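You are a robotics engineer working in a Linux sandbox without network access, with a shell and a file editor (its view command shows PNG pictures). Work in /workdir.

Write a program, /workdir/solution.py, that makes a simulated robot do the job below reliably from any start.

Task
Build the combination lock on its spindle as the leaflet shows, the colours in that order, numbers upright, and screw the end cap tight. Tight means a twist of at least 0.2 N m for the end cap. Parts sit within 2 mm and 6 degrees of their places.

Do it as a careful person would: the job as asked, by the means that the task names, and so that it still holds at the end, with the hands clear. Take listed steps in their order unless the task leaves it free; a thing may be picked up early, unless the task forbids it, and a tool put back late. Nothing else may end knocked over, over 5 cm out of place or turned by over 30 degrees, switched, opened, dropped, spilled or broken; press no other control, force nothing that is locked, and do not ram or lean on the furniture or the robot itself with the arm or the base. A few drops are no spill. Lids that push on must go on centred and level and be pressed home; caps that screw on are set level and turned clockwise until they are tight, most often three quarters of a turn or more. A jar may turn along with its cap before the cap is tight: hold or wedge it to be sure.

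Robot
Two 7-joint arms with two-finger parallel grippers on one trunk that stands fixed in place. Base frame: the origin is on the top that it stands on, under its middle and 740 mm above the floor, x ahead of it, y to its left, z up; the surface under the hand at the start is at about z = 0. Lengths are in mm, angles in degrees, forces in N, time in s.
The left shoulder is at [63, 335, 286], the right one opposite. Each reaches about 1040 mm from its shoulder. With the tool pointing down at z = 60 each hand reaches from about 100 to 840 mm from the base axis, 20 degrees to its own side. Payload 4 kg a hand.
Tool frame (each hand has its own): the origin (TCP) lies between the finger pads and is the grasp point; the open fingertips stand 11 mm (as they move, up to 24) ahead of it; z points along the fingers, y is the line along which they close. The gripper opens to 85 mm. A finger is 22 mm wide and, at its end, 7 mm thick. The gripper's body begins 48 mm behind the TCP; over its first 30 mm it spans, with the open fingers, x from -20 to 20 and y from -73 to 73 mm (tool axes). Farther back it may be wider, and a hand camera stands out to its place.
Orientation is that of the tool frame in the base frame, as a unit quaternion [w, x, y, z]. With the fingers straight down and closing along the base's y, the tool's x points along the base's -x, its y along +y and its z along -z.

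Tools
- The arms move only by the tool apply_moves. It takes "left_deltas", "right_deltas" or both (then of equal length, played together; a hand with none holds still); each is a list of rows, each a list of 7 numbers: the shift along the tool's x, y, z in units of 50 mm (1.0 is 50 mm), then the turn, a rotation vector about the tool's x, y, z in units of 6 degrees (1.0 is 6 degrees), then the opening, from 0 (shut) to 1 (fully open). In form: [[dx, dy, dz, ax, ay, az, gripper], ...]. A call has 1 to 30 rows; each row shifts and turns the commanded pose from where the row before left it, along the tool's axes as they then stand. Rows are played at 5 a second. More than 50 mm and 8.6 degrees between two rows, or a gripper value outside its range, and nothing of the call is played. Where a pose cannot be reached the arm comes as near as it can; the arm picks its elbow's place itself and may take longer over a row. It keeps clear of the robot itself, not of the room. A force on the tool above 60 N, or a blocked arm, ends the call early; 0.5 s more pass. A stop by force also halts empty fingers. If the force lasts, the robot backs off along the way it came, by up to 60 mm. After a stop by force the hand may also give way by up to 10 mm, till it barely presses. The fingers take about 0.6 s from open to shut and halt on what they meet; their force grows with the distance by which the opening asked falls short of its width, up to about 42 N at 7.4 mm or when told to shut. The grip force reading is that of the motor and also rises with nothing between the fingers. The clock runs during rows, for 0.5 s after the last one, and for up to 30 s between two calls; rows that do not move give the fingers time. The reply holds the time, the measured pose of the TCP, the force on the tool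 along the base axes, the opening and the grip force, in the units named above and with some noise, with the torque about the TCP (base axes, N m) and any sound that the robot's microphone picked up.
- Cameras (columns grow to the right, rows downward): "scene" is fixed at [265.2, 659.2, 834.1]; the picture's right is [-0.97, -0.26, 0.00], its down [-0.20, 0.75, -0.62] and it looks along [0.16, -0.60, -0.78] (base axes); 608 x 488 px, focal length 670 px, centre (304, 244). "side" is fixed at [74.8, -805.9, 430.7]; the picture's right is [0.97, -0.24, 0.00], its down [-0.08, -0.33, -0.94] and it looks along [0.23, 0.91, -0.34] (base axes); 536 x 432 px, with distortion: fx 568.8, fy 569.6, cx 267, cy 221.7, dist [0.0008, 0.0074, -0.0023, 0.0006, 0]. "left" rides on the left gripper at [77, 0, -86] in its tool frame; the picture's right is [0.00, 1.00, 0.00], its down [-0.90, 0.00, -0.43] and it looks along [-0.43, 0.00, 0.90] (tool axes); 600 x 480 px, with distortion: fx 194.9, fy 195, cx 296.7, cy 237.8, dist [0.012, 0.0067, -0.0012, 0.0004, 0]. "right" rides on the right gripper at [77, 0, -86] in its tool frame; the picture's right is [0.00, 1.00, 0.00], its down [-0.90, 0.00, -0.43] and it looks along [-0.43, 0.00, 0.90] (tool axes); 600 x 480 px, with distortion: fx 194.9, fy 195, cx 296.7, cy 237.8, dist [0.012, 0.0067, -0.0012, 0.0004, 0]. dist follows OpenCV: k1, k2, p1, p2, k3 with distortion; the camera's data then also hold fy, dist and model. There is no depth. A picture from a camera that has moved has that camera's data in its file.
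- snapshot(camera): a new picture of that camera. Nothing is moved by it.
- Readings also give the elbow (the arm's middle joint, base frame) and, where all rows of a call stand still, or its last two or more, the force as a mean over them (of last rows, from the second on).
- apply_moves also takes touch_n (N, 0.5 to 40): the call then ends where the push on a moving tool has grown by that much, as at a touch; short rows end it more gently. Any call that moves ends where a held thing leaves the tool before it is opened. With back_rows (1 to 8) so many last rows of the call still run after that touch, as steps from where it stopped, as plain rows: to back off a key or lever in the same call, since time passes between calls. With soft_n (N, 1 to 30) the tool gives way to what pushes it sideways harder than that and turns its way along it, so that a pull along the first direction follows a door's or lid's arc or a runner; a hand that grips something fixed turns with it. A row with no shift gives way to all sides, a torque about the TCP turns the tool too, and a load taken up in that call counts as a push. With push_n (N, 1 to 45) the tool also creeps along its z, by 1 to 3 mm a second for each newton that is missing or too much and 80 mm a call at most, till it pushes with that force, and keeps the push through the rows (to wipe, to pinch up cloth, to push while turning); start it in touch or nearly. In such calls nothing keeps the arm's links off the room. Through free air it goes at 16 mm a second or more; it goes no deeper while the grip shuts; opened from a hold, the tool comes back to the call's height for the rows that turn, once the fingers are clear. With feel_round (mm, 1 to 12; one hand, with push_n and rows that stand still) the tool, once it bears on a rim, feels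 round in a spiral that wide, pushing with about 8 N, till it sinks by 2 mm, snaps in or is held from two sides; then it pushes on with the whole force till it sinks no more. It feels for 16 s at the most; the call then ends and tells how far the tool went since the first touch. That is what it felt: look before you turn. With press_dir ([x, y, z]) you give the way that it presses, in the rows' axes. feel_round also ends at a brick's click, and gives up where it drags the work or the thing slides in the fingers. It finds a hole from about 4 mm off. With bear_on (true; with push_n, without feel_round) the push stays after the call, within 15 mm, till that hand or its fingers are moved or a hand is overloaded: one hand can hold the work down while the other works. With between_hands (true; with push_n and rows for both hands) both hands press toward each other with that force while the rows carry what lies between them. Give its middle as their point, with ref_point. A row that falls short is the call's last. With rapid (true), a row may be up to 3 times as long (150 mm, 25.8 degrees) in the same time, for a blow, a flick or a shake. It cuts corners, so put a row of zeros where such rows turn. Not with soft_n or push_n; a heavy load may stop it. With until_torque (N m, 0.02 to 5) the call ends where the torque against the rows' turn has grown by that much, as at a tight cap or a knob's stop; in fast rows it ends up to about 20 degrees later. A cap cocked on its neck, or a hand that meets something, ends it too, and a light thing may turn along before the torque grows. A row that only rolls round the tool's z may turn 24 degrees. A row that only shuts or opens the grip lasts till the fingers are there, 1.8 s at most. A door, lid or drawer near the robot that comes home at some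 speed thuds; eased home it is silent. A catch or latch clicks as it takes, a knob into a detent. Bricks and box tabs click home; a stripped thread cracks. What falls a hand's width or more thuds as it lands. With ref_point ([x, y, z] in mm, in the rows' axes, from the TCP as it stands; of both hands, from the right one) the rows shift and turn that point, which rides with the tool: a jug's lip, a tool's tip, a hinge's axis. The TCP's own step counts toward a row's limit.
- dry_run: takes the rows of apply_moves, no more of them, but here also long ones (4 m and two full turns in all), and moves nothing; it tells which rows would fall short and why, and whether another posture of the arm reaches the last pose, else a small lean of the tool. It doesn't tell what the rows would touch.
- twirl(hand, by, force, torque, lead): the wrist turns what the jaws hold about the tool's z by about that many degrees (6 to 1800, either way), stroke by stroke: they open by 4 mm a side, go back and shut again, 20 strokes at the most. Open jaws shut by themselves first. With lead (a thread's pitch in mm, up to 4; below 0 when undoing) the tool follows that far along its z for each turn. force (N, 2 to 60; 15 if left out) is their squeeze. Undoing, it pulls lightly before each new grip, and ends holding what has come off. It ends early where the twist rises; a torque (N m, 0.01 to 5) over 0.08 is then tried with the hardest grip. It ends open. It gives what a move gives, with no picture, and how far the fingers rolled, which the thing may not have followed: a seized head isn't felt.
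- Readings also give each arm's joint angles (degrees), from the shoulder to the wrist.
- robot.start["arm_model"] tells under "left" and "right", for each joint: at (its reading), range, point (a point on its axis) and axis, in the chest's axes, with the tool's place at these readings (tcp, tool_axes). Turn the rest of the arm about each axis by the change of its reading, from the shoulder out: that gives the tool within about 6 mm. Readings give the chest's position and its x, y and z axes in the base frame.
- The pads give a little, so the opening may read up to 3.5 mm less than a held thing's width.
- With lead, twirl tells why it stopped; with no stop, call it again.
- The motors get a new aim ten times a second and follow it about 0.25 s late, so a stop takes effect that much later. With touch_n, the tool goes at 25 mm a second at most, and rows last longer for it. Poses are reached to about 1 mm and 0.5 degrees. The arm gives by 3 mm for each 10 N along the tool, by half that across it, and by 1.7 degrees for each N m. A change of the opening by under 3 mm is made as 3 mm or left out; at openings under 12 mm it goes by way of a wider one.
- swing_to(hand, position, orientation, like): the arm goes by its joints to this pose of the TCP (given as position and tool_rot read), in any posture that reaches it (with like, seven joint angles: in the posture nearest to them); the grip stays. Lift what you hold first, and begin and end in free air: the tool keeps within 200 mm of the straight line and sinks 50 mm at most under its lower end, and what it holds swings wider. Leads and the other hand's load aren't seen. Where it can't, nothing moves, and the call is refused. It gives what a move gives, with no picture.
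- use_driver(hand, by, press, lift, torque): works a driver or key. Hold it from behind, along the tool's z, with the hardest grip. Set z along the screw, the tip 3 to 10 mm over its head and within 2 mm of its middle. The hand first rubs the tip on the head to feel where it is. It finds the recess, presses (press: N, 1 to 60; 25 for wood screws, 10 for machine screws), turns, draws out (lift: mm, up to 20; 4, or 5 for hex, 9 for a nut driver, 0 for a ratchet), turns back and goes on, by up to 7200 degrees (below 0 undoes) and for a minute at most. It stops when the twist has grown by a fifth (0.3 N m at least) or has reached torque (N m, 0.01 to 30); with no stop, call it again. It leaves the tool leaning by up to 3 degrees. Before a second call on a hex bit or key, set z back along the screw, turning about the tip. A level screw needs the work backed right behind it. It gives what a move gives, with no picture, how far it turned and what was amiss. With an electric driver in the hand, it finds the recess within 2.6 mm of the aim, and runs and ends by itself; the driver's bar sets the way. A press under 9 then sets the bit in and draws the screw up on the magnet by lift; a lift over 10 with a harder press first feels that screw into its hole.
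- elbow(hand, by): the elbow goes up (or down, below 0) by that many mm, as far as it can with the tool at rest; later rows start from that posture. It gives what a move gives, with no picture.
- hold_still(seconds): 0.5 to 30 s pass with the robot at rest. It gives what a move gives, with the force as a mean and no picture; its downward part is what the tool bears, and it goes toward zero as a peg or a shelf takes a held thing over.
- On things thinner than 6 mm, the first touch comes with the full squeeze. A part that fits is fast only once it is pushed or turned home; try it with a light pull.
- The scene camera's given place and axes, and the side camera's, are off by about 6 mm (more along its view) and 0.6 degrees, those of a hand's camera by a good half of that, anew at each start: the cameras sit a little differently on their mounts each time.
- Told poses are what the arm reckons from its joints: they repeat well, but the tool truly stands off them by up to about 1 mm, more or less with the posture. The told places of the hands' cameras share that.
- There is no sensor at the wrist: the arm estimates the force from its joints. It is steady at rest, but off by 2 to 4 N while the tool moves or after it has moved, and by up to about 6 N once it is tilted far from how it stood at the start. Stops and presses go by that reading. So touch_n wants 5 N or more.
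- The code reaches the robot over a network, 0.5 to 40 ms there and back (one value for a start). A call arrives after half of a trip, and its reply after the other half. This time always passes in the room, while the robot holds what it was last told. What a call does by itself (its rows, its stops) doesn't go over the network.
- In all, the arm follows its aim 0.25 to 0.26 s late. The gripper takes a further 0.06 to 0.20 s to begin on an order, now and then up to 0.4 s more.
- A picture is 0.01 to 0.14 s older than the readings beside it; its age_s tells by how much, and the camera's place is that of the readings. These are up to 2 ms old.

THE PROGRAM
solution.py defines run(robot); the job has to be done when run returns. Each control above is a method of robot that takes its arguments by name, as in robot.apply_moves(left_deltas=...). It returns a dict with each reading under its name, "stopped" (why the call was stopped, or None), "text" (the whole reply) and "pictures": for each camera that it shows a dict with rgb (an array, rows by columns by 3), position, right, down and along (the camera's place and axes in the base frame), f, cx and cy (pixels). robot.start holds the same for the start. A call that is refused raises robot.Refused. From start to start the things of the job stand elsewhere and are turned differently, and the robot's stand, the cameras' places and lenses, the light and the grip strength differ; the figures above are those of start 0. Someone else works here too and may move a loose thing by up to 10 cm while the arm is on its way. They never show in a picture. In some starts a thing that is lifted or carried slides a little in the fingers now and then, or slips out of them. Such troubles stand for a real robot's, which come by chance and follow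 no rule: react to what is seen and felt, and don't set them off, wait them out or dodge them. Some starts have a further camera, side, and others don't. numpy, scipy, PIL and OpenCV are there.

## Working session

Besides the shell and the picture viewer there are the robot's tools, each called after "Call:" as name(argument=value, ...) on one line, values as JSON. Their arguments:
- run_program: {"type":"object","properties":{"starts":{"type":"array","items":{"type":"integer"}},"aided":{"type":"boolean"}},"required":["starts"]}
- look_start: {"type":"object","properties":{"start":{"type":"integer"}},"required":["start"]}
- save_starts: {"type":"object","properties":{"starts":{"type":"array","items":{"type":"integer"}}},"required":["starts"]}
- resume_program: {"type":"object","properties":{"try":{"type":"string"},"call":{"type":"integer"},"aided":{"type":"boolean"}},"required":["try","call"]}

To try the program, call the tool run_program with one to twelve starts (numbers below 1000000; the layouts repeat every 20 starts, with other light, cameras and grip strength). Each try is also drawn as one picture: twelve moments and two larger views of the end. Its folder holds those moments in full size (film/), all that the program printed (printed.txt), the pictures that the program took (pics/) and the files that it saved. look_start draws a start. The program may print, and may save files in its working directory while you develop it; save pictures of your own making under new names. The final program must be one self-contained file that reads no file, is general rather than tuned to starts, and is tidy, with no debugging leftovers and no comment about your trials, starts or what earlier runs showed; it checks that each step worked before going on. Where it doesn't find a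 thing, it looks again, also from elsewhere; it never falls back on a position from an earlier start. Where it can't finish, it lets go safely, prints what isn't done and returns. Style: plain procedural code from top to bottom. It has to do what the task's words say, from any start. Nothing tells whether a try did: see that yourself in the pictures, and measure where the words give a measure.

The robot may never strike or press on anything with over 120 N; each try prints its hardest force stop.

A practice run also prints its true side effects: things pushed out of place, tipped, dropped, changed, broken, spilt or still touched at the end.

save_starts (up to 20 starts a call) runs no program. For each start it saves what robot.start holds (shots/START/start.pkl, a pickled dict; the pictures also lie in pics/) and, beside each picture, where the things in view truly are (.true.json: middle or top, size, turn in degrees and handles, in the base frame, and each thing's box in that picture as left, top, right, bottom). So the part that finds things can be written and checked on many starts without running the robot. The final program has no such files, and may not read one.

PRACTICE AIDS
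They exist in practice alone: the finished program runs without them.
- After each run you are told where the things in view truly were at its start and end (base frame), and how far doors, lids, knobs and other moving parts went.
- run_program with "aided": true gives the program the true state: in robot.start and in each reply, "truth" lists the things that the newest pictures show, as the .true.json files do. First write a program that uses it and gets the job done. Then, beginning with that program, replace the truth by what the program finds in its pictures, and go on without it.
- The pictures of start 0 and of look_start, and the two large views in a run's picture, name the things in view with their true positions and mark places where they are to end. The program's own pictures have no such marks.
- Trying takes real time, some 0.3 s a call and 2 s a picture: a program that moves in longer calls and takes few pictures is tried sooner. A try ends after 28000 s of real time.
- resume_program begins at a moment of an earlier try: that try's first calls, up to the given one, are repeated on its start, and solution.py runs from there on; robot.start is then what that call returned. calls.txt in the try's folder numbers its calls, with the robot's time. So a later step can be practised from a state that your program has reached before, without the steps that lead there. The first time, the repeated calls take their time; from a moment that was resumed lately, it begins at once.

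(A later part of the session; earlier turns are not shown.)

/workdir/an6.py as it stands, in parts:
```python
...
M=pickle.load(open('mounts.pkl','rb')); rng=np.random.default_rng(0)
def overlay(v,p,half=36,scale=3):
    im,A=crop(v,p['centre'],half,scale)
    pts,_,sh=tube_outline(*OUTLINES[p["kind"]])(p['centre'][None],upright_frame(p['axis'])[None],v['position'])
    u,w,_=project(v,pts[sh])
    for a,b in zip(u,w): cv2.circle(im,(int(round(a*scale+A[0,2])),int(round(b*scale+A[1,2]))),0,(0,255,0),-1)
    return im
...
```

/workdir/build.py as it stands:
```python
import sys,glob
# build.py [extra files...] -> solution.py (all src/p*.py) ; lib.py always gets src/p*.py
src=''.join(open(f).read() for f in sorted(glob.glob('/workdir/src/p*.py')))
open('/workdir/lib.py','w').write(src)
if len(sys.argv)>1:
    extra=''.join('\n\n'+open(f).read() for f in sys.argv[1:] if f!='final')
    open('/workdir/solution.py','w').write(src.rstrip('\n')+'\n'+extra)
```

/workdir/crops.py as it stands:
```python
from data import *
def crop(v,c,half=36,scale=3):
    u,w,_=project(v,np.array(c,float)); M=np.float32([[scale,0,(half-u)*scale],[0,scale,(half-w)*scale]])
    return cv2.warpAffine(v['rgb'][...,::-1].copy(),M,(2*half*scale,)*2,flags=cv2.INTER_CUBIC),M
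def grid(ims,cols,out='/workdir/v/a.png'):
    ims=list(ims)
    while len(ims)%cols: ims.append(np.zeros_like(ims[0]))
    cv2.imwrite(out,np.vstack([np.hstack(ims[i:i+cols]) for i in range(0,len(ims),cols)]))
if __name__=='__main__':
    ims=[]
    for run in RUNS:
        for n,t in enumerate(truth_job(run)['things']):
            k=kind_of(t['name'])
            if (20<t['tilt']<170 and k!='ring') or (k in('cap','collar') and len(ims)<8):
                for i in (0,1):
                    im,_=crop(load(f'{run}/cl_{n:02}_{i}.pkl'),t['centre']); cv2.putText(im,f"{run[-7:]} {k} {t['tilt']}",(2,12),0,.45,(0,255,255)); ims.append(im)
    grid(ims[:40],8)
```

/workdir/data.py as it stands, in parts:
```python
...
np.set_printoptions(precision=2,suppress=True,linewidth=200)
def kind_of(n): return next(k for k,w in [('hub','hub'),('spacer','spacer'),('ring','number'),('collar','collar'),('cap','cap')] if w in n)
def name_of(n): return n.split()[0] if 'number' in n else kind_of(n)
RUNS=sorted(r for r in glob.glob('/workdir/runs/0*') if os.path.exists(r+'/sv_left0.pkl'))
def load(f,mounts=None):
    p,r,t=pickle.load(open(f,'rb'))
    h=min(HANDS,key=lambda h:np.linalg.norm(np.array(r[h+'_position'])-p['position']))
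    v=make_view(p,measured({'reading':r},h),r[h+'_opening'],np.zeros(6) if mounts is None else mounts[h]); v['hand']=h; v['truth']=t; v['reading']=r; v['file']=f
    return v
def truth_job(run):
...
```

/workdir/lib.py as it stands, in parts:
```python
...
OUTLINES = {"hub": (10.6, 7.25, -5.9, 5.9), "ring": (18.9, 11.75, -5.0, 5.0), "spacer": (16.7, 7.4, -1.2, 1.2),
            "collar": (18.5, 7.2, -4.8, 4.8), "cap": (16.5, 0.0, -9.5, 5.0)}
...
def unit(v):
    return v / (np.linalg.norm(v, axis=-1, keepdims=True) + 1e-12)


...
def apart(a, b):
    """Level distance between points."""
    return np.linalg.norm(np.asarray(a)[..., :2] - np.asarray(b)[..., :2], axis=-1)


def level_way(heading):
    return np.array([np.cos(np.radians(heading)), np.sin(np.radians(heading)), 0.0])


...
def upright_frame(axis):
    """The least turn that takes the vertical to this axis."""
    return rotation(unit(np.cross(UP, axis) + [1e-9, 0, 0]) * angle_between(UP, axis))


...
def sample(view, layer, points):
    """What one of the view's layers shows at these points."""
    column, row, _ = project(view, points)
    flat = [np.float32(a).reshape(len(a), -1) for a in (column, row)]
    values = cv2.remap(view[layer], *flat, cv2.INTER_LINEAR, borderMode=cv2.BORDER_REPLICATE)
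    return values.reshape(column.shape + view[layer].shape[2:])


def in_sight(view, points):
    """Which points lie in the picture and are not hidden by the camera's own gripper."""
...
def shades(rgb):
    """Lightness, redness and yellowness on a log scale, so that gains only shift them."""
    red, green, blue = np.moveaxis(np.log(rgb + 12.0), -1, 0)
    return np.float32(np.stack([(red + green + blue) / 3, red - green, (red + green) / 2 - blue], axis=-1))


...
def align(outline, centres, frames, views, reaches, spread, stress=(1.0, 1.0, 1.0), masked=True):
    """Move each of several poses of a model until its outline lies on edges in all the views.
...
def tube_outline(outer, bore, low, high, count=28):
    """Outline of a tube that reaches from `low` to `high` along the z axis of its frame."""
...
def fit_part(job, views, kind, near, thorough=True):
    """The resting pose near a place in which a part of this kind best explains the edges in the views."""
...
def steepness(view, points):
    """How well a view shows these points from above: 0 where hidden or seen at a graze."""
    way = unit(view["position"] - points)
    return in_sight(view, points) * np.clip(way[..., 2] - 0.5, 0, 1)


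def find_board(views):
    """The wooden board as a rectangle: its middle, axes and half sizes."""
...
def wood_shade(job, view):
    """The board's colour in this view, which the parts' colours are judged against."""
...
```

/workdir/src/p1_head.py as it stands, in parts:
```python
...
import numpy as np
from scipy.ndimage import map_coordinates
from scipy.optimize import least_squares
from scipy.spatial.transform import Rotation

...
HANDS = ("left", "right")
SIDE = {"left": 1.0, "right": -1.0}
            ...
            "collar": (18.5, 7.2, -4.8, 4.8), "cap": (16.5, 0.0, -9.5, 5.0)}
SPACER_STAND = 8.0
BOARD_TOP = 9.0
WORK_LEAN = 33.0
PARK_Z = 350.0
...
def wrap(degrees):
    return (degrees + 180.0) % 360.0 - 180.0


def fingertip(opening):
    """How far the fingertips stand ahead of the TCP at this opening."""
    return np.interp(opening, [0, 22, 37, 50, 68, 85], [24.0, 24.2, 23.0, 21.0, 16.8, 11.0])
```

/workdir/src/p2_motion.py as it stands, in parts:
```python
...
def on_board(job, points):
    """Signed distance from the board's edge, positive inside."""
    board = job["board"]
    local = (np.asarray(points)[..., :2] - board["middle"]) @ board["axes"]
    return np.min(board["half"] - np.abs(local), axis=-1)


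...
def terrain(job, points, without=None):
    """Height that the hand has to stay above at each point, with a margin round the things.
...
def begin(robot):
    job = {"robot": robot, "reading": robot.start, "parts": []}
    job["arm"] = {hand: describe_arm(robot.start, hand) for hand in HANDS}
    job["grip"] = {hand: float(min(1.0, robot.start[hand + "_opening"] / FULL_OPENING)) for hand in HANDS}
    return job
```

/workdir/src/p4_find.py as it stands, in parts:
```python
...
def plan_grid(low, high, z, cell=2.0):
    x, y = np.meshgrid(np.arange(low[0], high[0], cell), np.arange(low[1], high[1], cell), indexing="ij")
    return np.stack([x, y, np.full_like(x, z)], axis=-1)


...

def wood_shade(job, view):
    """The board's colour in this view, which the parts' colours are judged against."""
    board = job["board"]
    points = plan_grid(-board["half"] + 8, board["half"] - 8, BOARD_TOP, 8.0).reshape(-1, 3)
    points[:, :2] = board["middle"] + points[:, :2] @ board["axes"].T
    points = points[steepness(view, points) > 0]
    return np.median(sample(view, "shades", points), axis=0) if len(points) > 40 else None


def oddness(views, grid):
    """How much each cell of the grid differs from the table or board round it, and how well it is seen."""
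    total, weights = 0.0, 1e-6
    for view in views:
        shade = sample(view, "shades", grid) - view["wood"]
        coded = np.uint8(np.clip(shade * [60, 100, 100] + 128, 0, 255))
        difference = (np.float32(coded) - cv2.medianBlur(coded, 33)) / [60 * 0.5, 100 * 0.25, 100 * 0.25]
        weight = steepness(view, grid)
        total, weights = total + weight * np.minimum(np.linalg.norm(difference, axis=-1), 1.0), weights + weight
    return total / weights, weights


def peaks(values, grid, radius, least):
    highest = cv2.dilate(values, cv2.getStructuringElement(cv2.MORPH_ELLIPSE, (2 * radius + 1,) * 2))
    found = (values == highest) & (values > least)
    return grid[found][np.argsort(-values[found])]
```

View /workdir/v/a.png

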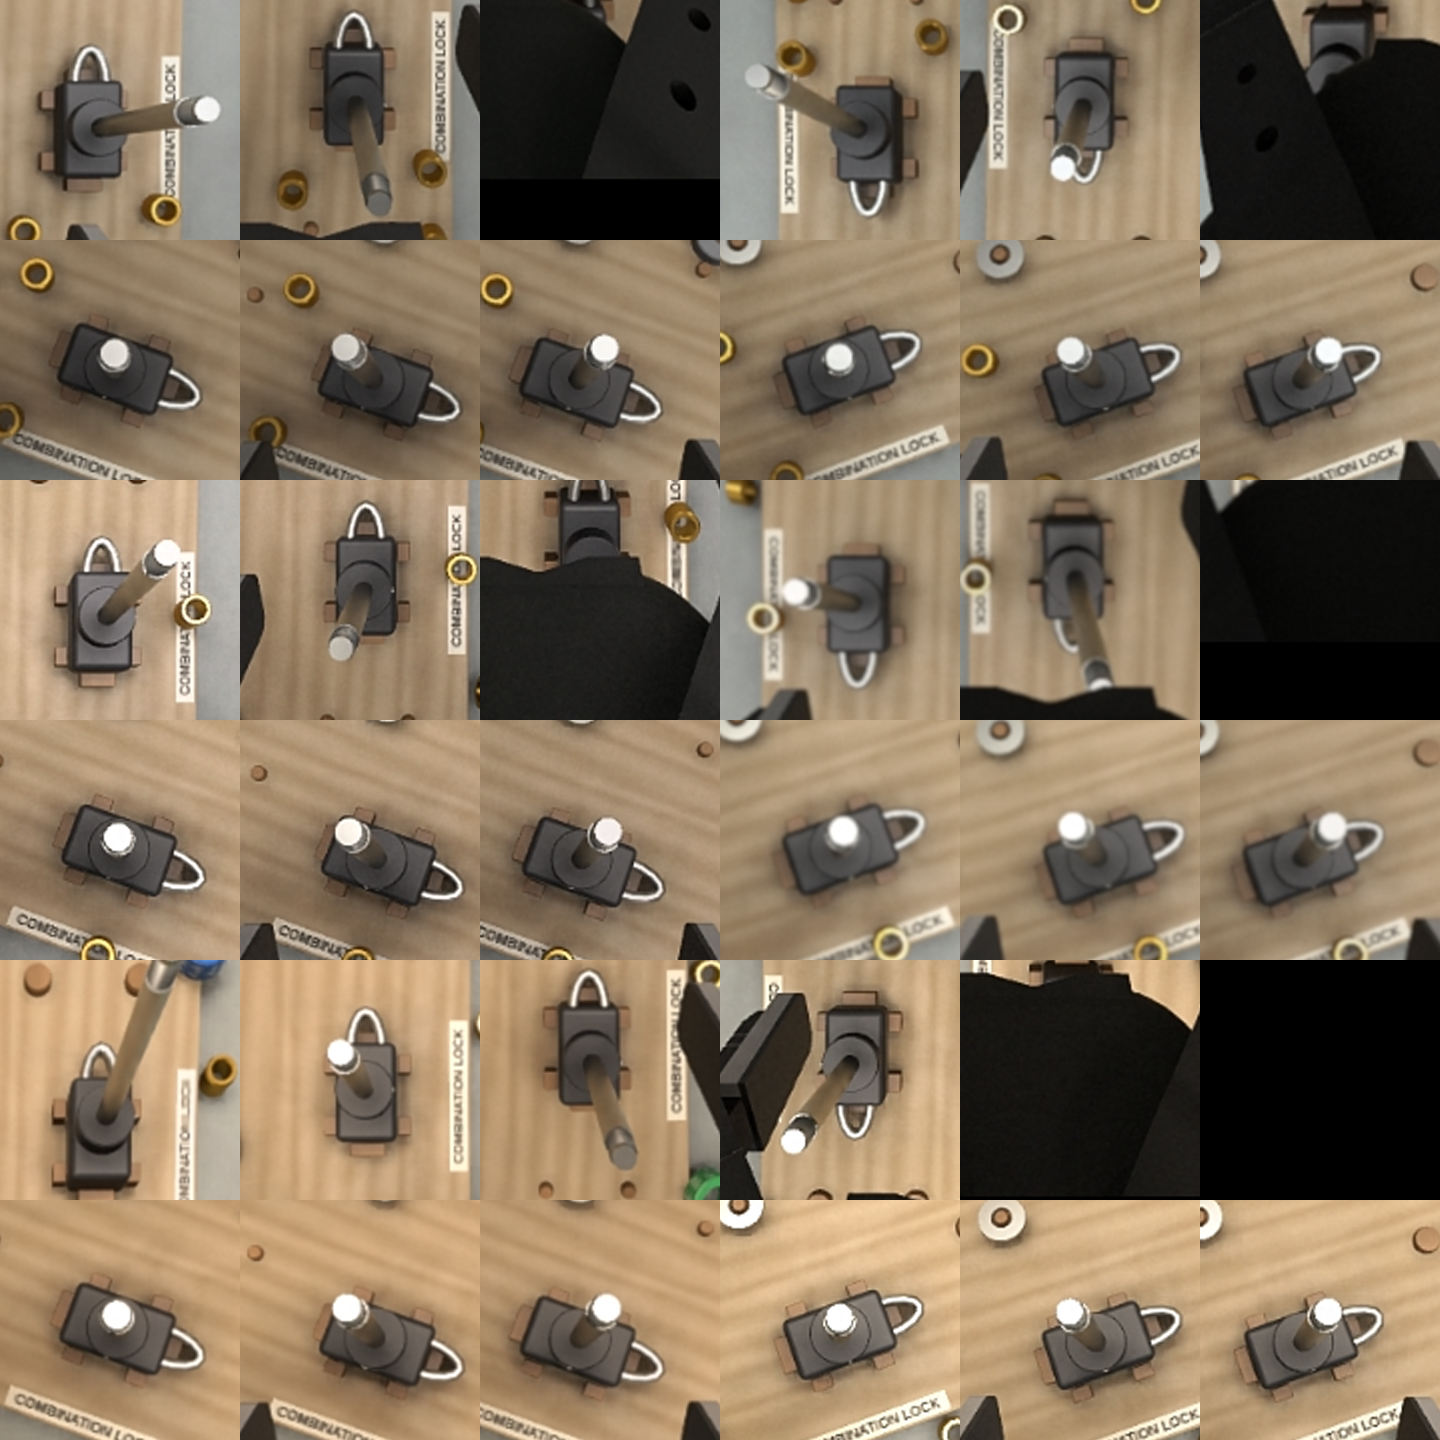

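View /workdir/v/b.png

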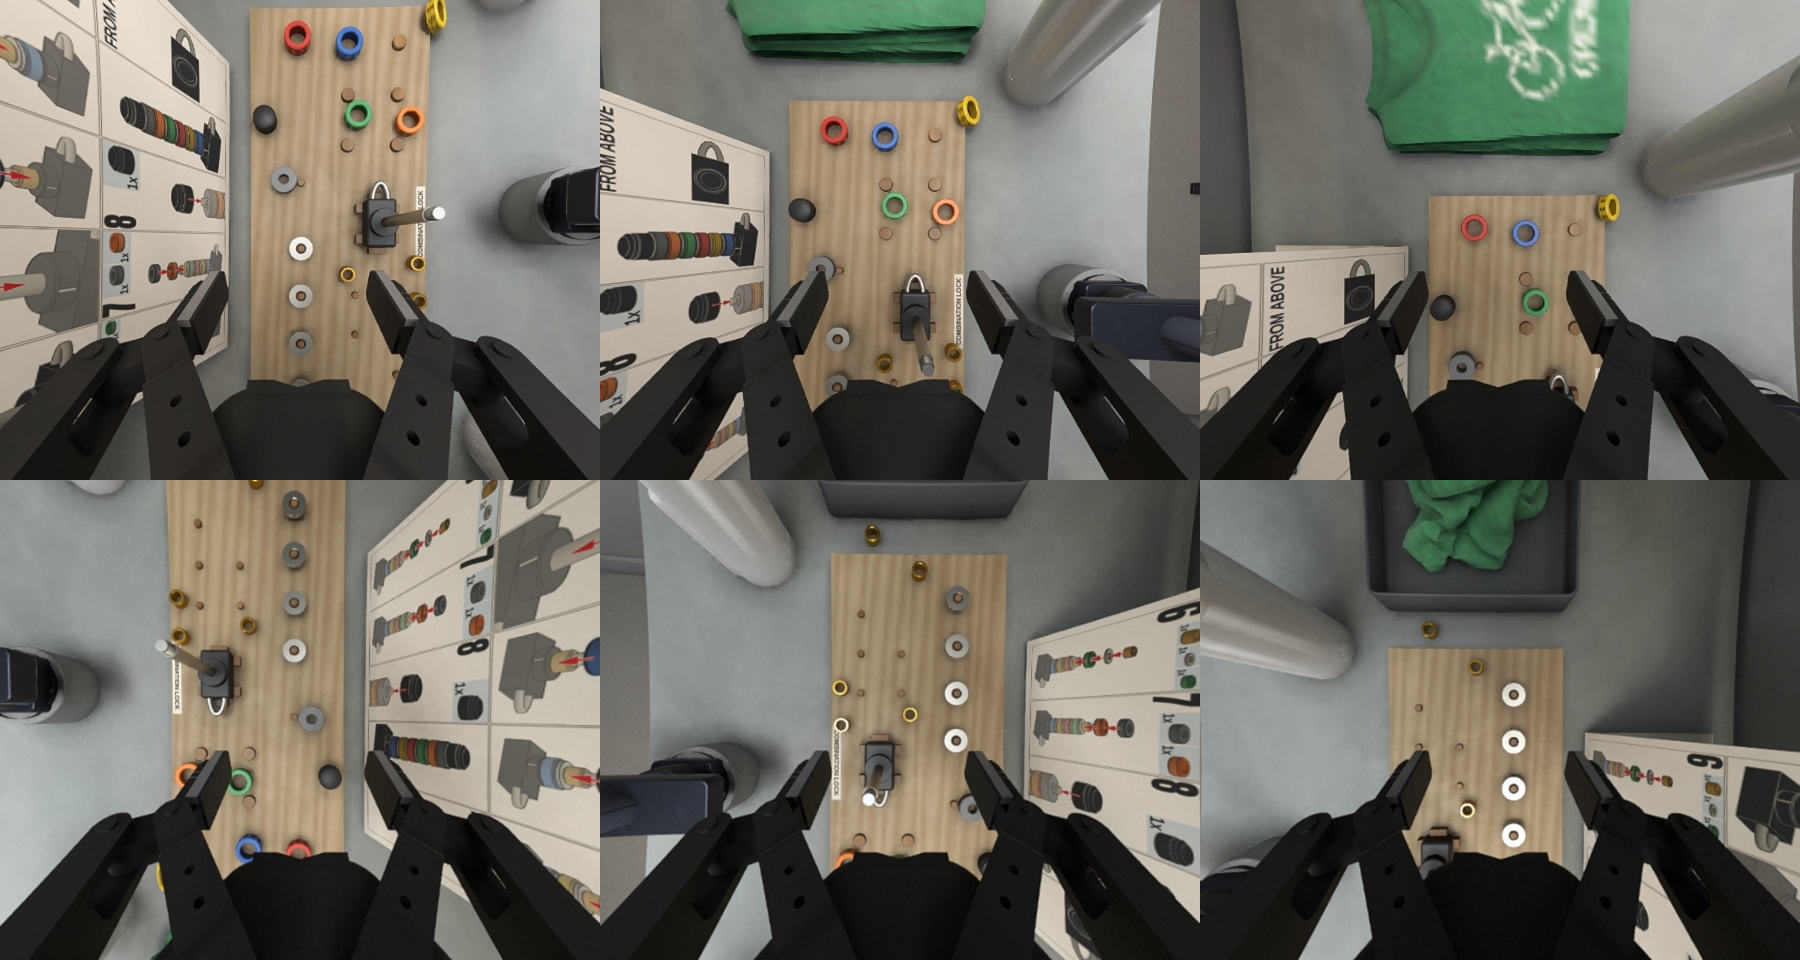

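```bash
cd /workdir && cat > an11.py <<'E'
from an6 import *
def leaflet_grid(job):
    b=job['board']; u,v=np.meshgrid(np.arange(-300,300,2.),np.arange(300,0,-2.))
    loc=np.stack([b['half'][0]+47+v*np.sin(np.radians(35)),-u],-1)
    return np.dstack([b['middle']+loc@b['axes'].T,v*np.cos(np.radians(35))])
ims=[]
for run in [RUNS[i] for i in (0,2,3,4,5,7)]:
    vs=[load(f,M[run]) for f in sorted(glob.glob(f'{run}/sv_*.pkl'))]
    job={'board':find_board(vs)}; g=leaflet_grid(job)
    for v in (vs[0],vs[1],vs[3]):
        im=sample(v,'rgb',g)[...,::-1]*in_sight(v,g)[...,None]; ims.append(cv2.resize(np.uint8(im),None,fx=1.7,fy=1.7))
grid(ims,3)
E
python3 an11.py
```

```text
(no output)
```

View /workdir/v/a.png

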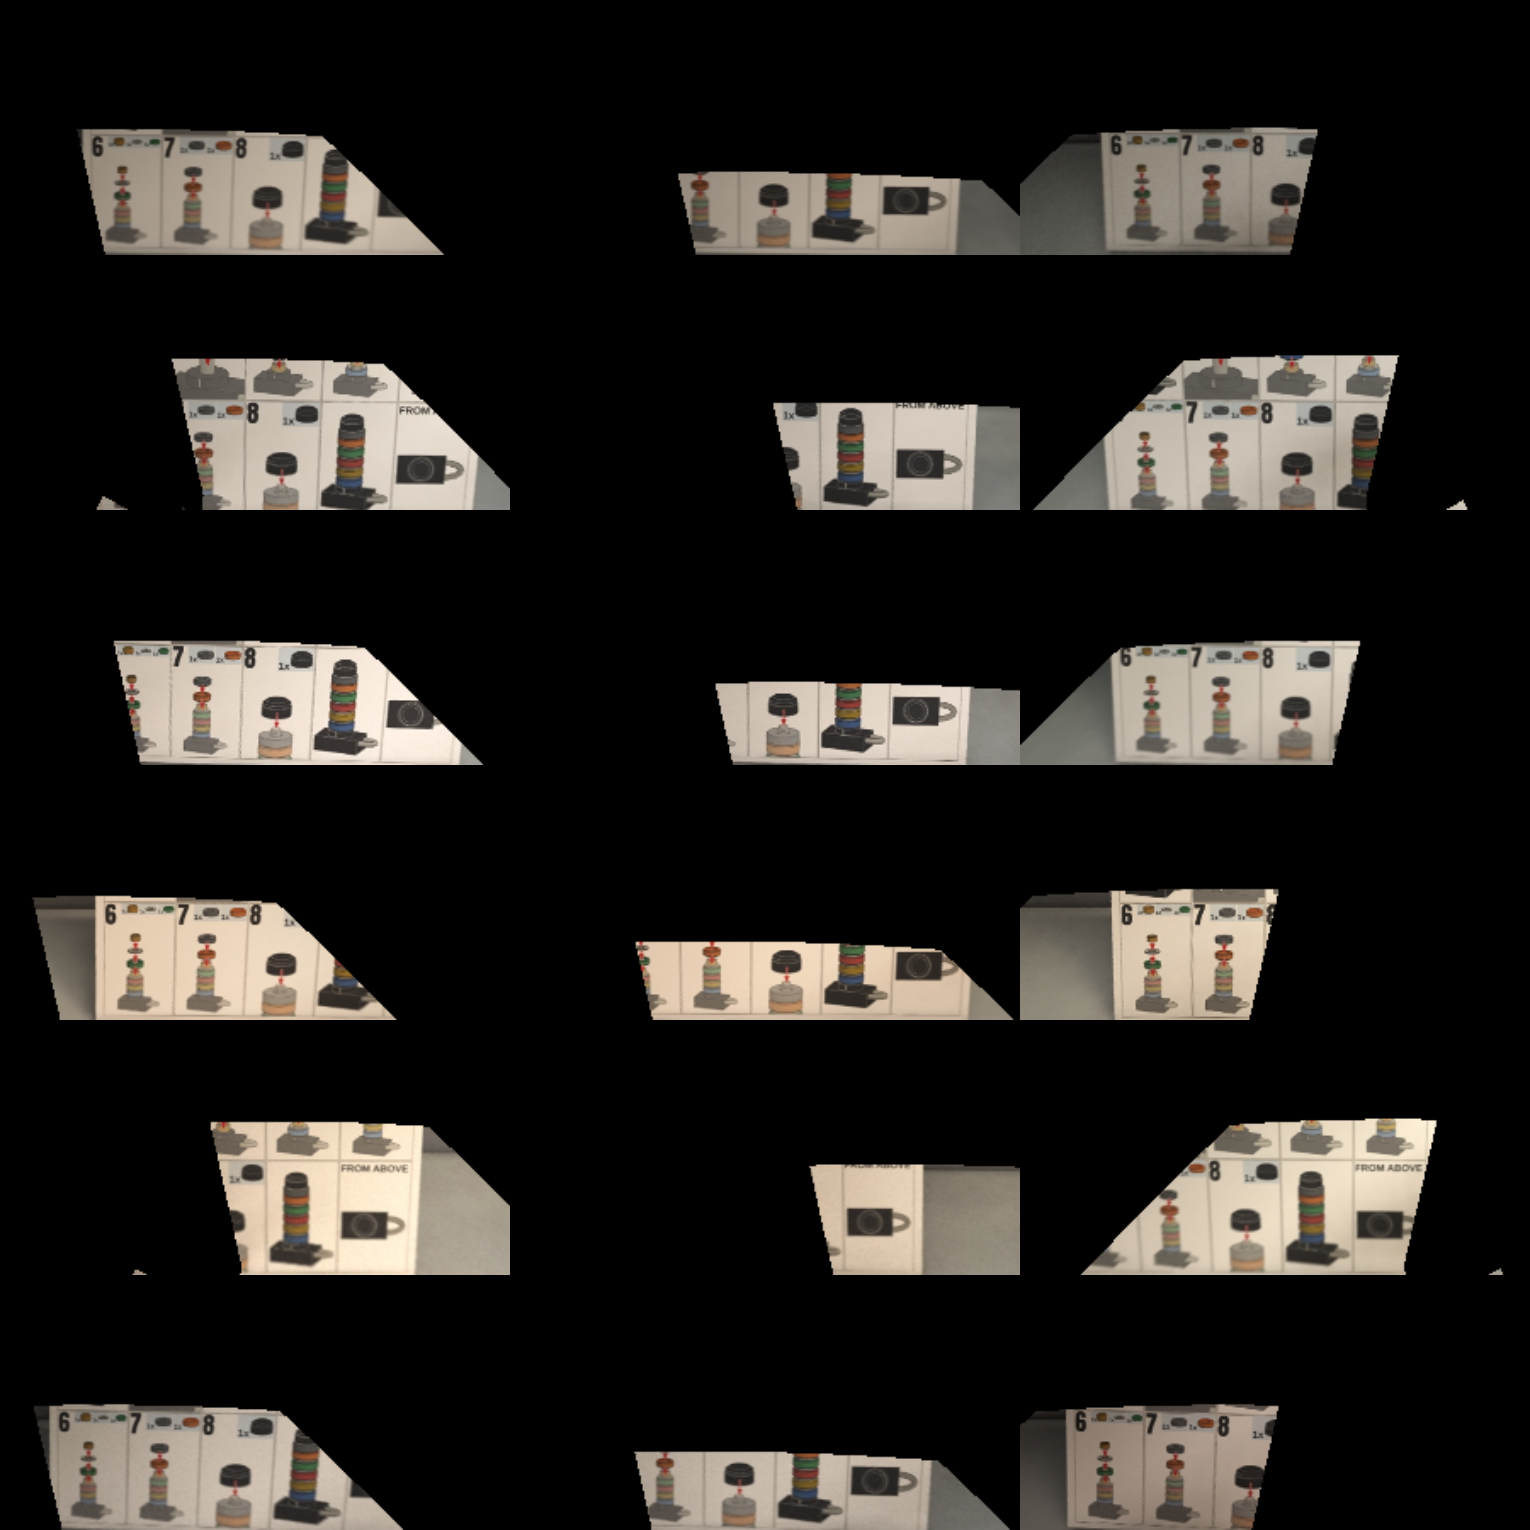

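```bash
cd /workdir && cat > an12.py <<'E'
from an6 import *
def colour_of(views,part):
    outer,bore,_,top=OUTLINES[part['kind']]
    axis=part['axis']*np.sign(part['axis'][2]+1e-9); frame=upright_frame(axis)
    radial=np.array([level_way(a) for a in range(0,360,15)])@frame.T
    out=[]
    for v in views:
        way=unit(v['position']-part['centre'])
        face=part['centre']+radial*(outer+bore)/2+axis*top*np.sign(way@axis)
        wall=(part['centre']+radial*outer)[radial@way>.6]
        pts=np.vstack([face,wall,wall]) if abs(way@axis)>.5 else wall
        pts=pts[in_sight(v,pts)]
        if len(pts) and v['wood'] is not None: out.append(sample(v,'shades',pts)-v['wood'])
    return np.median(np.vstack(out),axis=0)
if __name__=='__main__':
  res={}
  for run in RUNS[1:]:
    if 'start5' in run: continue
    job=truth_job(run); sv=[load(f,M[run]) for f in sorted(glob.glob(f'{run}/sv_*.pkl'))]
    for v in sv: v['wood']=wood_shade(job,v)
    for n,t in enumerate(job['things']):
        k=kind_of(t['name']); c=np.array(t['centre'],float)
        for tag,vs in (('sv',[v for v in sv if steepness(v,c)>0.1]),('cl',[load(f'{run}/cl_{n:02}_{i}.pkl',M[run]) for i in (0,1)])):
            if tag=='cl':
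                if not any(x['centre']==t['centre'] for x in vs[1]['truth']): continue
                for v in vs: v['wood']=wood_shade(job,v)
                if all(v['wood'] is None for v in vs): print('no wood'); continue
            p=fit_part(job,vs,k,np.r_[c[:2]+rng.normal(0,2,2),15],False)
            col=colour_of(vs,p); d=col[1:]-[-.13,-.27]
            res.setdefault((name_of(t['name']),tag),[]).append([*col,np.degrees(np.arctan2(d[1],d[0]))%360,np.hypot(*d),p['score'],apart(p['centre'],c),len(vs)])
  for k,e in sorted(res.items()): e=np.array(e); print(k,len(e),'\n  min',e.min(0),'\n  max',e.max(0))
E
time python3 an12.py
```

```text
Traceback (most recent call last):
  File "/workdir/an12.py", line 29, in <module>
    col=colour_of(vs,p); d=col[1:]-[-.13,-.27]
  File "/workdir/an12.py", line 14, in colour_of
    return np.median(np.vstack(out),axis=0)
                     ~~~~~~~~~^^^^^
ValueError: need at least one array to concatenate

real	0m1.367s
user	0m1.460s
sys	0m0.101s
```

```bash
cd /workdir && sed -i 's/    return np.median(np.vstack(out),axis=0)/    return np.median(np.vstack(out),axis=0) if out else None/; s/            col=colour_of(vs,p); d=/            col=colour_of(vs,p)\n            if col is None: print("none",run[-7:],tag,t["name"],c); continue\n            d=/' an12.py && time python3 an12.py
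```

```text
none _start8 cl code hub [  90. -205.    6.]
('blue', 'cl') 8 
  min [ -0.31  -0.45  -0.85 156.19   0.02   0.25   0.34   2.  ] 
  max [  0.12  -0.15  -0.26 244.39   0.66   0.74   7.58   2.  ]
('blue', 'sv') 8 
  min [ -0.17  -0.57  -0.94 236.83   0.5    0.69   0.41   2.  ] 
  max [  0.07  -0.35  -0.72 244.07   0.8    0.85   4.57   4.  ]
('cap', 'cl') 8 
  min [-1.04 -0.12 -0.27  7.46  0.01  0.51  0.15  2.  ] 
  max [ -0.65  -0.1   -0.23 344.22   0.05   0.69   2.06   2.  ]
('cap', 'sv') 8 
  min [-1.   -0.12 -0.27 26.26  0.01  0.54  0.65  3.  ] 
  max [ -0.58  -0.1   -0.23 359.42   0.05   0.76   3.47   4.  ]
('collar', 'cl') 8 
  min [-0.55 -0.14 -0.29 69.25  0.    0.54  0.82  2.  ] 
  max [ -0.03  -0.13  -0.25 280.29   0.03   0.72   2.19   2.  ]
('collar', 'sv') 8 
  min [-0.34 -0.14 -0.28  5.67  0.01  0.54  1.24  2.  ] 
  max [  0.04  -0.12  -0.27 356.06   0.01   0.79   2.97   4.  ]
('green', 'cl') 8 
  min [ -0.56  -0.8   -0.17 164.37   0.37   0.3    0.51   2.  ] 
  max [ -0.01  -0.49  -0.14 169.31   0.68   0.66   2.45   2.  ]
('green', 'sv') 8 
  min [ -0.28  -0.77  -0.16 160.52   0.38   0.55   0.69   2.  ] 
  max [  0.01  -0.49  -0.12 170.05   0.65   0.86   4.4    4.  ]
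('hub', 'cl') 38 
  min [-1.   -0.05 -0.06 63.47  0.23  0.24  0.26  2.  ] 
  max [ 0.32  0.12  0.68 80.56  0.98  0.75  5.7   2.  ]
('hub', 'sv') 40 
  min [-0.89 -0.12 -0.07 68.56  0.2   0.36  0.29  2.  ] 
  max [ 0.36  0.18  0.78 88.35  1.1   0.81  4.58  4.  ]
('orange', 'cl') 8 
  min [-0.13  0.2   0.26 54.05  0.66  0.57  0.21  2.  ] 
  max [ 0.32  0.36  0.52 60.39  0.92  0.73  2.18  2.  ]
('orange', 'sv') 8 
  min [-0.06  0.18  0.26 56.98  0.61  0.72  0.88  2.  ] 
  max [ 0.12  0.36  0.49 60.77  0.9   0.85  4.68  3.  ]
('red', 'cl') 7 
  min [-0.58  0.49  0.06 28.14  0.7   0.57  0.77  2.  ] 
  max [ 0.04  0.84  0.29 30.84  1.12  0.73  2.53  2.  ]
('red', 'sv') 8 
  min [-0.34  0.46  0.09 29.96  0.69  0.67  0.83  2.  ] 
  max [ 0.04  0.8   0.27 37.18  1.07  0.88  3.48  4.  ]
('spacer', 'cl') 32 
  min [-0.23 -0.19 -0.38 69.12  0.01  0.2   0.31  2.  ] 
  max [  0.68  -0.08  -0.13 240.68   0.15   0.88  10.27   2.  ]
('spacer', 'sv') 32 
  min [-0.34 -0.17 -0.35 72.43  0.01  0.55  0.46  2.  ] 
  max [  0.61  -0.12  -0.21 242.85   0.09   0.88   2.81   4.  ]
('yellow', 'cl') 8 
  min [-0.1  -0.12  0.4  79.67  0.68  0.29  0.53  2.  ] 
  max [ 0.19  0.05  1.08 89.49  1.36  0.78  2.94  2.  ]
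('yellow', 'sv') 8 
  min [-0.25 -0.06  0.44 80.12  0.73  0.73  0.63  2.  ] 
  max [ 0.33  0.05  0.94 85.03  1.22  0.87  2.99  3.  ]
real	0m22.460s
user	0m22.238s
sys	0m0.259s
```

```bash
cd /workdir && cat >> src/p4_find.py <<'E'
def tint(shade):
    """Hue in degrees and saturation of a shade that is counted from grey."""
    return np.degrees(np.arctan2(shade[..., 2], shade[..., 1])), np.hypot(shade[..., 1], shade[..., 2])


def name_by_colour(views, part):
    """What a fitted part is called, or None if its colour does not suit its kind."""
    outer, bore, _, top = OUTLINES[part["kind"]]
    radial = np.array([level_way(angle) for angle in range(0, 360, 15)]) @ upright_frame(part["axis"]).T
    seen = []
    for view in views:
        way = unit(view["position"] - part["centre"])
        wall = outer * radial[radial @ way > 0.6]
        face = radial * (outer + bore) / 2 + part["axis"] * top * np.sign(way @ part["axis"])
        points = part["centre"] + (np.vstack([face, wall, wall]) if abs(way @ part["axis"]) > 0.5 else wall)
        seen += list((sample(view, "shades", points) - view["grey"])[in_sight(view, points)])
    if len(seen) < 8:
        return None
    shade = np.median(seen, axis=0)
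    hue, saturation = tint(shade)
    if part["kind"] == "ring":
        name = min(HUES, key=lambda colour: abs(wrap(hue - HUES[colour])))
        return name if saturation > 0.3 + 0.15 * (name == "orange") and abs(wrap(hue - HUES[name])) < 18 else None
    suits = {"hub": 60 < hue < 95 and saturation > 0.17, "cap": saturation < 0.15 and shade[0] < -0.4}
    return part["kind"] if suits.get(part["kind"], saturation < 0.18 and shade[0] > -0.7) else None


def identify(job, views, near, kinds, thorough):
    """The fits of these kinds of part near a place whose colour suits them."""
    views = [view for view in views if steepness(view, near) > 0]
    fits = [fit_part(job, views, kind, near, thorough) for kind in kinds if views]
    fits = [dict(fit, name=name_by_colour(views, fit)) for fit in fits]
    return [fit for fit in fits if fit["name"]]


def find_parts(job, views, wanted):
    """The best matches in the views for the names that are wanted, no two in the same place."""
    middle, half = job["board"]["middle"], job["board"]["half"]
    grid = plan_grid(middle - half - [130, 130], middle + half + [70, 130], BOARD_TOP + 6)
    odd = cv2.GaussianBlur(oddness(views, grid), (0, 0), 4)
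    odd[(terrain(dict(job, parts=[]), grid) > 60) | (apart(grid, job["tip"]) < 30)] = 0
    kinds = {kind_of(name) for name in wanted}
    fits = [fit for near in peaks(odd, grid, 8, 0.15)[:45] for fit in identify(job, views, near, kinds, False)]
    parts, wanted = [], list(wanted)
    for fit in sorted(fits, key=lambda fit: -fit["score"]):
        taken = any(apart(fit["centre"], part["centre"]) < 20 for part in parts)
        refuted = any(apart(fit["centre"], place) < 12 and name == fit["name"] for name, place in job["refuted"])
        if fit["name"] in wanted and fit["score"] > 0.3 and not taken and not refuted:
            wanted.remove(fit["name"])
            parts.append(fit)
    return parts


def joined(*outlines):
    def outline(centres, frames, eye):
        return [np.concatenate(parts, axis=1) for parts in zip(*(each(centres, frames, eye) for each in outlines))]

    return outline


def find_spindle(job, views):
    """The spindle's tip, over the middle of the largest dark thing on the board."""
    middle, half = job["board"]["middle"], job["board"]["half"]
    grid = plan_grid(middle - half, middle + half, SEAT_Z - 10)
    dark, weights = 0.0, 1e-6
    for view in views:
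        weight = steepness(view, grid)
        dark, weights = dark + weight * ((sample(view, "shades", grid) - view["grey"])[..., 0] < -0.4), weights + weight
    dark = cv2.GaussianBlur(dark / weights, (0, 0), 9) * (on_board(job, grid) > 30)
    body = grid[np.unravel_index(np.argmax(dark), dark.shape)]
    starts = plan_grid(body - 12, body + 13, TIP_Z, 4.0).reshape(-1, 3)
    outline = joined(tube_outline(TIP_RADIUS, 0, SHOULDER_Z - TIP_Z, 0),
                     tube_outline(SHAFT_RADIUS, 0, SEAT_Z - TIP_Z, SHOULDER_Z - TIP_Z))
    centres, _, scores = align(outline, starts, [np.eye(3)] * len(starts), views, (4, 3, 2, 1.5),
                               (5, 5, 1, 0.1, 0.1, 0.1))
    return centres[np.argmax(scores)] if dark.max() > 0.5 else None


def leaflet_grid(job):
    """Points on the leaflet's page, row by row from its foot, 2 mm apart."""
    board = job["board"]
    across, up = np.meshgrid(np.arange(-330.0, 330.0, 2.0), np.arange(-30.0, 220.0, 2.0))
    local = np.stack([board["half"][0] + LEAFLET_GAP + up * np.sin(np.radians(LEAFLET_LEAN)), across], axis=-1)
    return np.dstack([board["middle"] + local @ board["axes"].T, up * np.cos(np.radians(LEAFLET_LEAN))])


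def read_colours(job, view):
    """The colour bands of the finished lock on the leaflet, from the bottom up, and how clear they are."""
    grid = leaflet_grid(job)
    shade, seen = sample(view, "shades", grid), in_sight(view, grid)
    if np.sum(seen) < 1000:
        return 0.0, None
    paper = np.median(shade[seen & (shade[..., 0] >= np.percentile(shade[seen, 0], 70))], axis=0)
    hue, saturation = tint(shade - paper)
    misses = np.abs(wrap(hue[..., None] - list(HUES.values())))
    bands = (misses == misses.min(axis=-1, keepdims=True)) & (seen & (saturation > 0.25))[..., None]
    bands = np.dstack([cv2.blur(np.float32(band), (7, 3)) for band in np.moveaxis(bands, -1, 0)])
    readings = []
    for pitch, order in itertools.product(np.arange(5.0, 7.6, 0.5), itertools.permutations(range(len(HUES)))):
        firsts = [int(round(pitch * k)) for k in range(len(HUES))]
        stack = np.min([bands[first:first + len(bands) - firsts[-1], :, i] for first, i in zip(firsts, order)], axis=0)
        readings.append((stack.max(), [list(HUES)[i] for i in order]))
    return max(readings)


E
python3 - <<'E'
import re
p='src/p4_find.py'; s=open(p).read()
s=s.replace('''def wood_shade(job, view):
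    """The board's colour in this view, which the parts' colours are judged against."""''','''def grey_shade(job, view):
    """The shade of a grey as light as the board in this view, or None if little of the board shows."""''')
s=s.replace('np.median(sample(view, "shades", points), axis=0) if len(points) > 40','np.median(sample(view, "shades", points), axis=0) - WOOD_TINT if len(points) > 40')
s=s.replace('sample(view, "shades", grid) - view["wood"]','sample(view, "shades", grid) - view["grey"]')
s=s.replace('    return total / weights, weights\n','    return total / weights\n').replace(', and how well it is seen."""','."""')
open(p,'w').write(s)
p='src/p1_head.py'; s=open(p).read()
s=s.replace('''SPACER_STAND = 8.0
BOARD_TOP = 9.0
''','''# Hues of the number rings and the board's tint, in the terms of shades().
HUES = {"red": 31.0, "orange": 58.0, "yellow": 83.0, "green": 165.0, "blue": 240.0}
WOOD_TINT = np.array([0.0, 0.13, 0.27])
BOARD_TOP = 9.0
SPACER_STAND = 8.0
SEAT_Z, SHOULDER_Z, TIP_Z = 43.0, 126.0, 138.5
SHAFT_RADIUS, TIP_RADIUS = 6.5, 5.15
LEAFLET_GAP, LEAFLET_LEAN = 42.0, 35.0
''')
s=s.replace('''def fingertip(''','''def kind_of(name):
    return "ring" if name in HUES else name


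def fingertip(''')
s=s.replace('from scipy.ndimage import map_coordinates\nfrom scipy.optimize import least_squares\n','')
open(p,'w').write(s)
p='src/p2_motion.py'; s=open(p).read()
s=s.replace('"parts": []}','"parts": [], "refuted": []}')
open(p,'w').write(s)
E
python3 build.py
sed -i 's/^def kind_of(n)/def tkind(n)/; s/else kind_of(n)/else tkind(n)/' data.py
cat > an13.py <<'E'
from an6 import *
WANT=['hub']*5+['spacer']*4+list(HUES)+['collar','cap']
for run in RUNS[1:]:
    tj=truth_job(run); vs=[load(f,M[run]) for f in sorted(glob.glob(f'{run}/sv_*.pkl'))]
    job={'board':find_board(vs),'refuted':[],'parts':[],'arm':{h:{'shoulder':np.array([63,335*SIDE[h],286])} for h in HANDS}}
    for v in vs: v['grey']=grey_shade(job,v)
    t0=time.time(); job['tip']=find_spindle(job,vs); print(run[-7:],'tip',job['tip']-tj['tip'],round(time.time()-t0,1))
    for v in [vs[0],vs[3]]+[load(f,M[run]) for f in glob.glob(f'{run}/lf_*')]: print('   ',v['file'][-13:],read_colours(job,v))
    t0=time.time(); ps=find_parts(job,vs,WANT); used=set()
    for t in tj['things']:
        m=[i for i,p in enumerate(ps) if p['name']==name_of(t['name']) and apart(p['centre'],t['centre'])<8]; used|=set(m)
        if not m: print('    missing',t['name'],t['centre'],t['tilt'])
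    for i,p in enumerate(ps):
        if i not in used: print('    false',p)
    print('    min score',min(p['score'] for p in ps).round(2),round(time.time()-t0,1))
E
python3 an13.py
```

```text
_start8 tip [ 1.41 -0.51  0.18] 0.4
    /sv_left0.pkl (np.float32(0.47619048), ['blue', 'yellow', 'red', 'green', 'orange'])
    sv_right0.pkl (np.float32(0.0), ['yellow', 'red', 'orange', 'green', 'blue'])
    /lf_left0.pkl (np.float32(1.0), ['blue', 'yellow', 'red', 'green', 'orange'])
    lf_right0.pkl (np.float32(0.85714287), ['blue', 'yellow', 'red', 'green', 'orange'])
    missing green number ring [188.0, -349.0, 15.0] 0
    min score 0.5 19.6
_start1 tip [-0.17  1.94 -0.11] 0.3
    /sv_left0.pkl (np.float32(1.0), ['blue', 'yellow', 'red', 'green', 'orange'])
    sv_right0.pkl (np.float32(1.0), ['blue', 'yellow', 'red', 'green', 'orange'])
    /lf_left0.pkl (np.float32(1.0), ['blue', 'yellow', 'red', 'green', 'orange'])
    missing blue number ring [278.0, -234.0, 15.0] 0
    min score 0.39 18.8
start11 tip [-0.29  0.12  0.81] 0.3
    /sv_left0.pkl (np.float32(1.0), ['blue', 'yellow', 'red', 'green', 'orange'])
    sv_right0.pkl (np.float32(0.0), ['yellow', 'red', 'orange', 'green', 'blue'])
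    /lf_left0.pkl (np.float32(1.0), ['blue', 'yellow', 'red', 'green', 'orange'])
    min score 0.45 19.5
start17 tip [0.24 1.15 0.31] 0.3
    /sv_left0.pkl (np.float32(0.0), ['yellow', 'red', 'orange', 'green', 'blue'])
    sv_right0.pkl (np.float32(0.0), ['yellow', 'red', 'orange', 'green', 'blue'])
    missing code hub [196.0, -182.0, 6.0] 0
    false {'kind': 'hub', 'centre': array([ 201.28, -175.92,   11.42]), 'axis': array([-0.37, -0.08,  0.92]), 'score': np.float64(0.5858064438640476), 'name': 'hub'}
    min score 0.59 18.6
start18 tip [0.12 1.94 0.65] 0.3
    /sv_left0.pkl (np.float32(1.0), ['blue', 'yellow', 'red', 'green', 'orange'])
    sv_right0.pkl (np.float32(0.95238096), ['blue', 'yellow', 'red', 'green', 'orange'])
    /lf_left0.pkl (np.float32(1.0), ['blue', 'yellow', 'red', 'green', 'orange'])
    lf_right0.pkl (np.float32(0.95238096), ['blue', 'yellow', 'red', 'green', 'orange'])
    missing green number ring [243.0, -180.0, 15.0] 0
    missing reset collar [424.0, 254.0, 13.0] 27
    false {'kind': 'ring', 'centre': array([ 364.26, -304.01,   17.01]), 'axis': array([-0.02, -0.98,  0.18]), 'score': np.float64(0.42393960116448487), 'name': 'green'}
    false {'kind': 'collar', 'centre': array([235.88,  33.29,  14.18]), 'axis': array([0., 0., 1.]), 'score': np.float64(0.36409526490893945), 'name': 'collar'}
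    min score 0.35 15.4
_start5 tip [-1.12  0.56 -0.18] 0.3
    /sv_left0.pkl (np.float32(0.0), ['yellow', 'red', 'orange', 'green', 'blue'])
    sv_right0.pkl (np.float32(1.0), ['blue', 'yellow', 'red', 'green', 'orange'])
    /lf_left0.pkl (np.float32(0.0), ['yellow', 'red', 'orange', 'green', 'blue'])
    missing green number ring [356.0, -271.0, 15.0] 0
    missing red number ring [265.0, -269.0, 15.0] 0
    missing blue number ring [280.0, -178.0, 15.0] 0
    min score 0.58 24.8
_start7 tip [-0.02 -0.95 -0.04] 0.3
    /sv_left0.pkl (np.float32(1.0), ['blue', 'yellow', 'red', 'green', 'orange'])
    sv_right0.pkl (np.float32(0.0), ['yellow', 'red', 'orange', 'green', 'blue'])
    missing orange number ring [225.0, -408.0, 15.0] 0
    missing blue number ring [233.0, -348.0, 15.0] 0
    missing red number ring [232.0, -271.0, 15.0] 0
    false {'kind': 'ring', 'centre': array([ 230.66, -281.1 ,   14.75]), 'axis': array([0., 0., 1.]), 'score': np.float64(0.42057389981669724), 'name': 'red'}
    min score 0.42 18.6
_start8 tip [ 2.08 -0.02  0.67] 0.3
    /sv_left0.pkl (np.float32(0.42857143), ['blue', 'yellow', 'red', 'green', 'orange'])
    sv_right0.pkl (np.float32(0.0), ['yellow', 'red', 'orange', 'green', 'blue'])
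    missing green number ring [188.0, -349.0, 15.0] 0
    false {'kind': 'ring', 'centre': array([ 345.16, -507.66,   17.93]), 'axis': array([ 0.03,  1.  , -0.03]), 'score': np.float64(0.45220290742673674), 'name': 'green'}
    min score 0.45 18.6
_start9 tip [ 0.12 -0.37 -0.12] 0.3
    /sv_left0.pkl (np.float32(1.0), ['blue', 'yellow', 'red', 'green', 'orange'])
    sv_right0.pkl (np.float32(1.0), ['blue', 'yellow', 'red', 'green', 'orange'])
    /lf_left0.pkl (np.float32(1.0), ['blue', 'yellow', 'red', 'green', 'orange'])
    missing green number ring [336.0, -242.0, 15.0] 0
    false {'kind': 'ring', 'centre': array([ 453.81, -361.72,   19.27]), 'axis': array([ 0.04, -1.  ,  0.  ]), 'score': np.float64(0.4354538207198302), 'name': 'green'}
    min score 0.39 19.0
```

```bash
cd /workdir && python3 - <<'E'
p='src/p4_find.py'; s=open(p).read()
a=s.index('def peaks('); b=s.index('def tint(')
s=s[:a]+'''def blobs(odd, grid, radius, most):
    """Places where a patch of this radius stands out from what lies round it, the clearest first."""
    distance = 2.0 * np.hypot(*np.mgrid[-16:17, -16:17])
    disc, halo = distance < radius + 1, (distance > radius + 3) & (distance < radius + 10)
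    values = cv2.GaussianBlur(cv2.filter2D(odd, -1, disc / disc.sum() - 0.6 * halo / halo.sum()), (0, 0), 1.0)
    found = (values == cv2.dilate(values, np.uint8(distance < radius + 2))) & (values > 0.08)
    return grid[found][np.argsort(-values[found])][:most]


'''+s[b:]
a=s.index('    odd = cv2.GaussianBlur(oddness'); b=s.index('    parts, wanted = [], list(wanted)')
s=s[:a]+'''    odd = oddness(views, grid) * (terrain(dict(job, parts=[]), grid) < 60) * (apart(grid, job["tip"]) > 30)
    kinds = {kind_of(name) for name in wanted}
    fits = [fit for radius, group in ((12.0, kinds & {"hub"}), (19.0, kinds - {"hub"}))
            for near in blobs(odd, grid, radius, 36) for fit in identify(job, views, near, group, False)]
'''+s[b:]
s=s.replace("    return total / weights\n","    return np.float32(total / weights)\n")
open(p,'w').write(s)
E
python3 build.py; sed -i '/read_colours/d' an13.py; python3 an13.py
```

```text
_start8 tip [ 1.41 -0.51  0.18] 0.4
    min score 0.5 14.3
_start1 tip [-0.17  1.94 -0.11] 0.3
    min score 0.61 14.2
start11 tip [-0.29  0.12  0.81] 0.3
    min score 0.49 15.6
start17 tip [0.24 1.15 0.31] 0.3
    min score 0.62 14.5
start18 tip [0.12 1.94 0.65] 0.3
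    missing reset collar [424.0, 254.0, 13.0] 27
    false {'kind': 'collar', 'centre': array([416.18, 246.39,  16.78]), 'axis': array([ 0.58, -0.12,  0.81]), 'score': np.float64(0.33715189384853483), 'name': 'collar'}
    min score 0.34 14.6
_start5 tip [-1.12  0.56 -0.18] 0.3
    missing green number ring [356.0, -271.0, 15.0] 0
    missing red number ring [265.0, -269.0, 15.0] 0
    min score 0.58 24.4
_start7 tip [-0.02 -0.95 -0.04] 0.3
    min score 0.54 14.2
_start8 tip [ 2.08 -0.02  0.67] 0.3
    min score 0.53 14.1
_start9 tip [ 0.12 -0.37 -0.12] 0.3
    missing reset collar [423.0, 4.0, 13.0] 31
    false {'kind': 'collar', 'centre': array([174.04,  55.44,  25.27]), 'axis': array([-0.98, -0.  ,  0.19]), 'score': np.float64(0.42984514598575485), 'name': 'collar'}
    min score 0.43 14.9
```

```bash
cd /workdir && cat > an14.py <<'E'
from an6 import *
ims=[]
for run in RUNS[1:]:
    if run[-7:] not in('start18','_start9'): continue
    tj=truth_job(run); vs=[load(f,M[run]) for f in sorted(glob.glob(f'{run}/sv_*.pkl'))]
    job={'board':find_board(vs),'refuted':[],'parts':[],'arm':{h:{'shoulder':np.array([63,335*SIDE[h],286])} for h in HANDS},'tip':tj['tip']}
    for v in vs: v['grey']=grey_shade(job,v)
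    c=np.array([t['centre'] for t in tj['things'] if 'collar' in t['name']][0])
    middle, half = job["board"]["middle"], job["board"]["half"]
    g = plan_grid(middle - half - [130, 130], middle + half + [70, 130], BOARD_TOP + 6)
    odd = oddness(vs, g) * (terrain(dict(job, parts=[]), g) < 60) * (apart(g, job["tip"]) > 30)
    bl=blobs(odd,g,19,99); i=np.argmin(apart(bl,c)); print(len(bl),i,bl[i],c)
    ims.append(cv2.resize(cv2.cvtColor(np.uint8(odd*255),cv2.COLOR_GRAY2BGR),(648,432)))
    u=[v for v in vs if steepness(v,c)>0]; p=fit_part(job,u,'collar',c); print(p,fit_part(job,u,'collar',bl[i]))
    o=[overlay(v,p) for v in u][:6]; o+=[o[0]*0]*(6-len(o)); ims.append(np.vstack([np.hstack(o[:3]),np.hstack(o[3:])]))
grid(ims,2)
E
python3 an14.py
```

```text
54 28 [418.45 249.05  15.  ] [424. 254.  13.]
{'kind': 'collar', 'centre': array([423.03, 255.6 ,  14.38]), 'axis': array([ 0.45, -0.04,  0.89]), 'score': np.float64(0.5596331234829736)} {'kind': 'collar', 'centre': array([422.52, 255.05,  14.21]), 'axis': array([0.46, 0.  , 0.89]), 'score': np.float64(0.49422258734478475)}
50 23 [418.83   9.03  15.  ] [423.   4.  13.]
{'kind': 'collar', 'centre': array([423.44,   2.52,  12.32]), 'axis': array([0.47, 0.02, 0.88]), 'score': np.float64(0.6061379418194203)} {'kind': 'collar', 'centre': array([423.2 ,   2.67,  13.15]), 'axis': array([0.48, 0.  , 0.88]), 'score': np.float64(0.5991152208678892)}
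```

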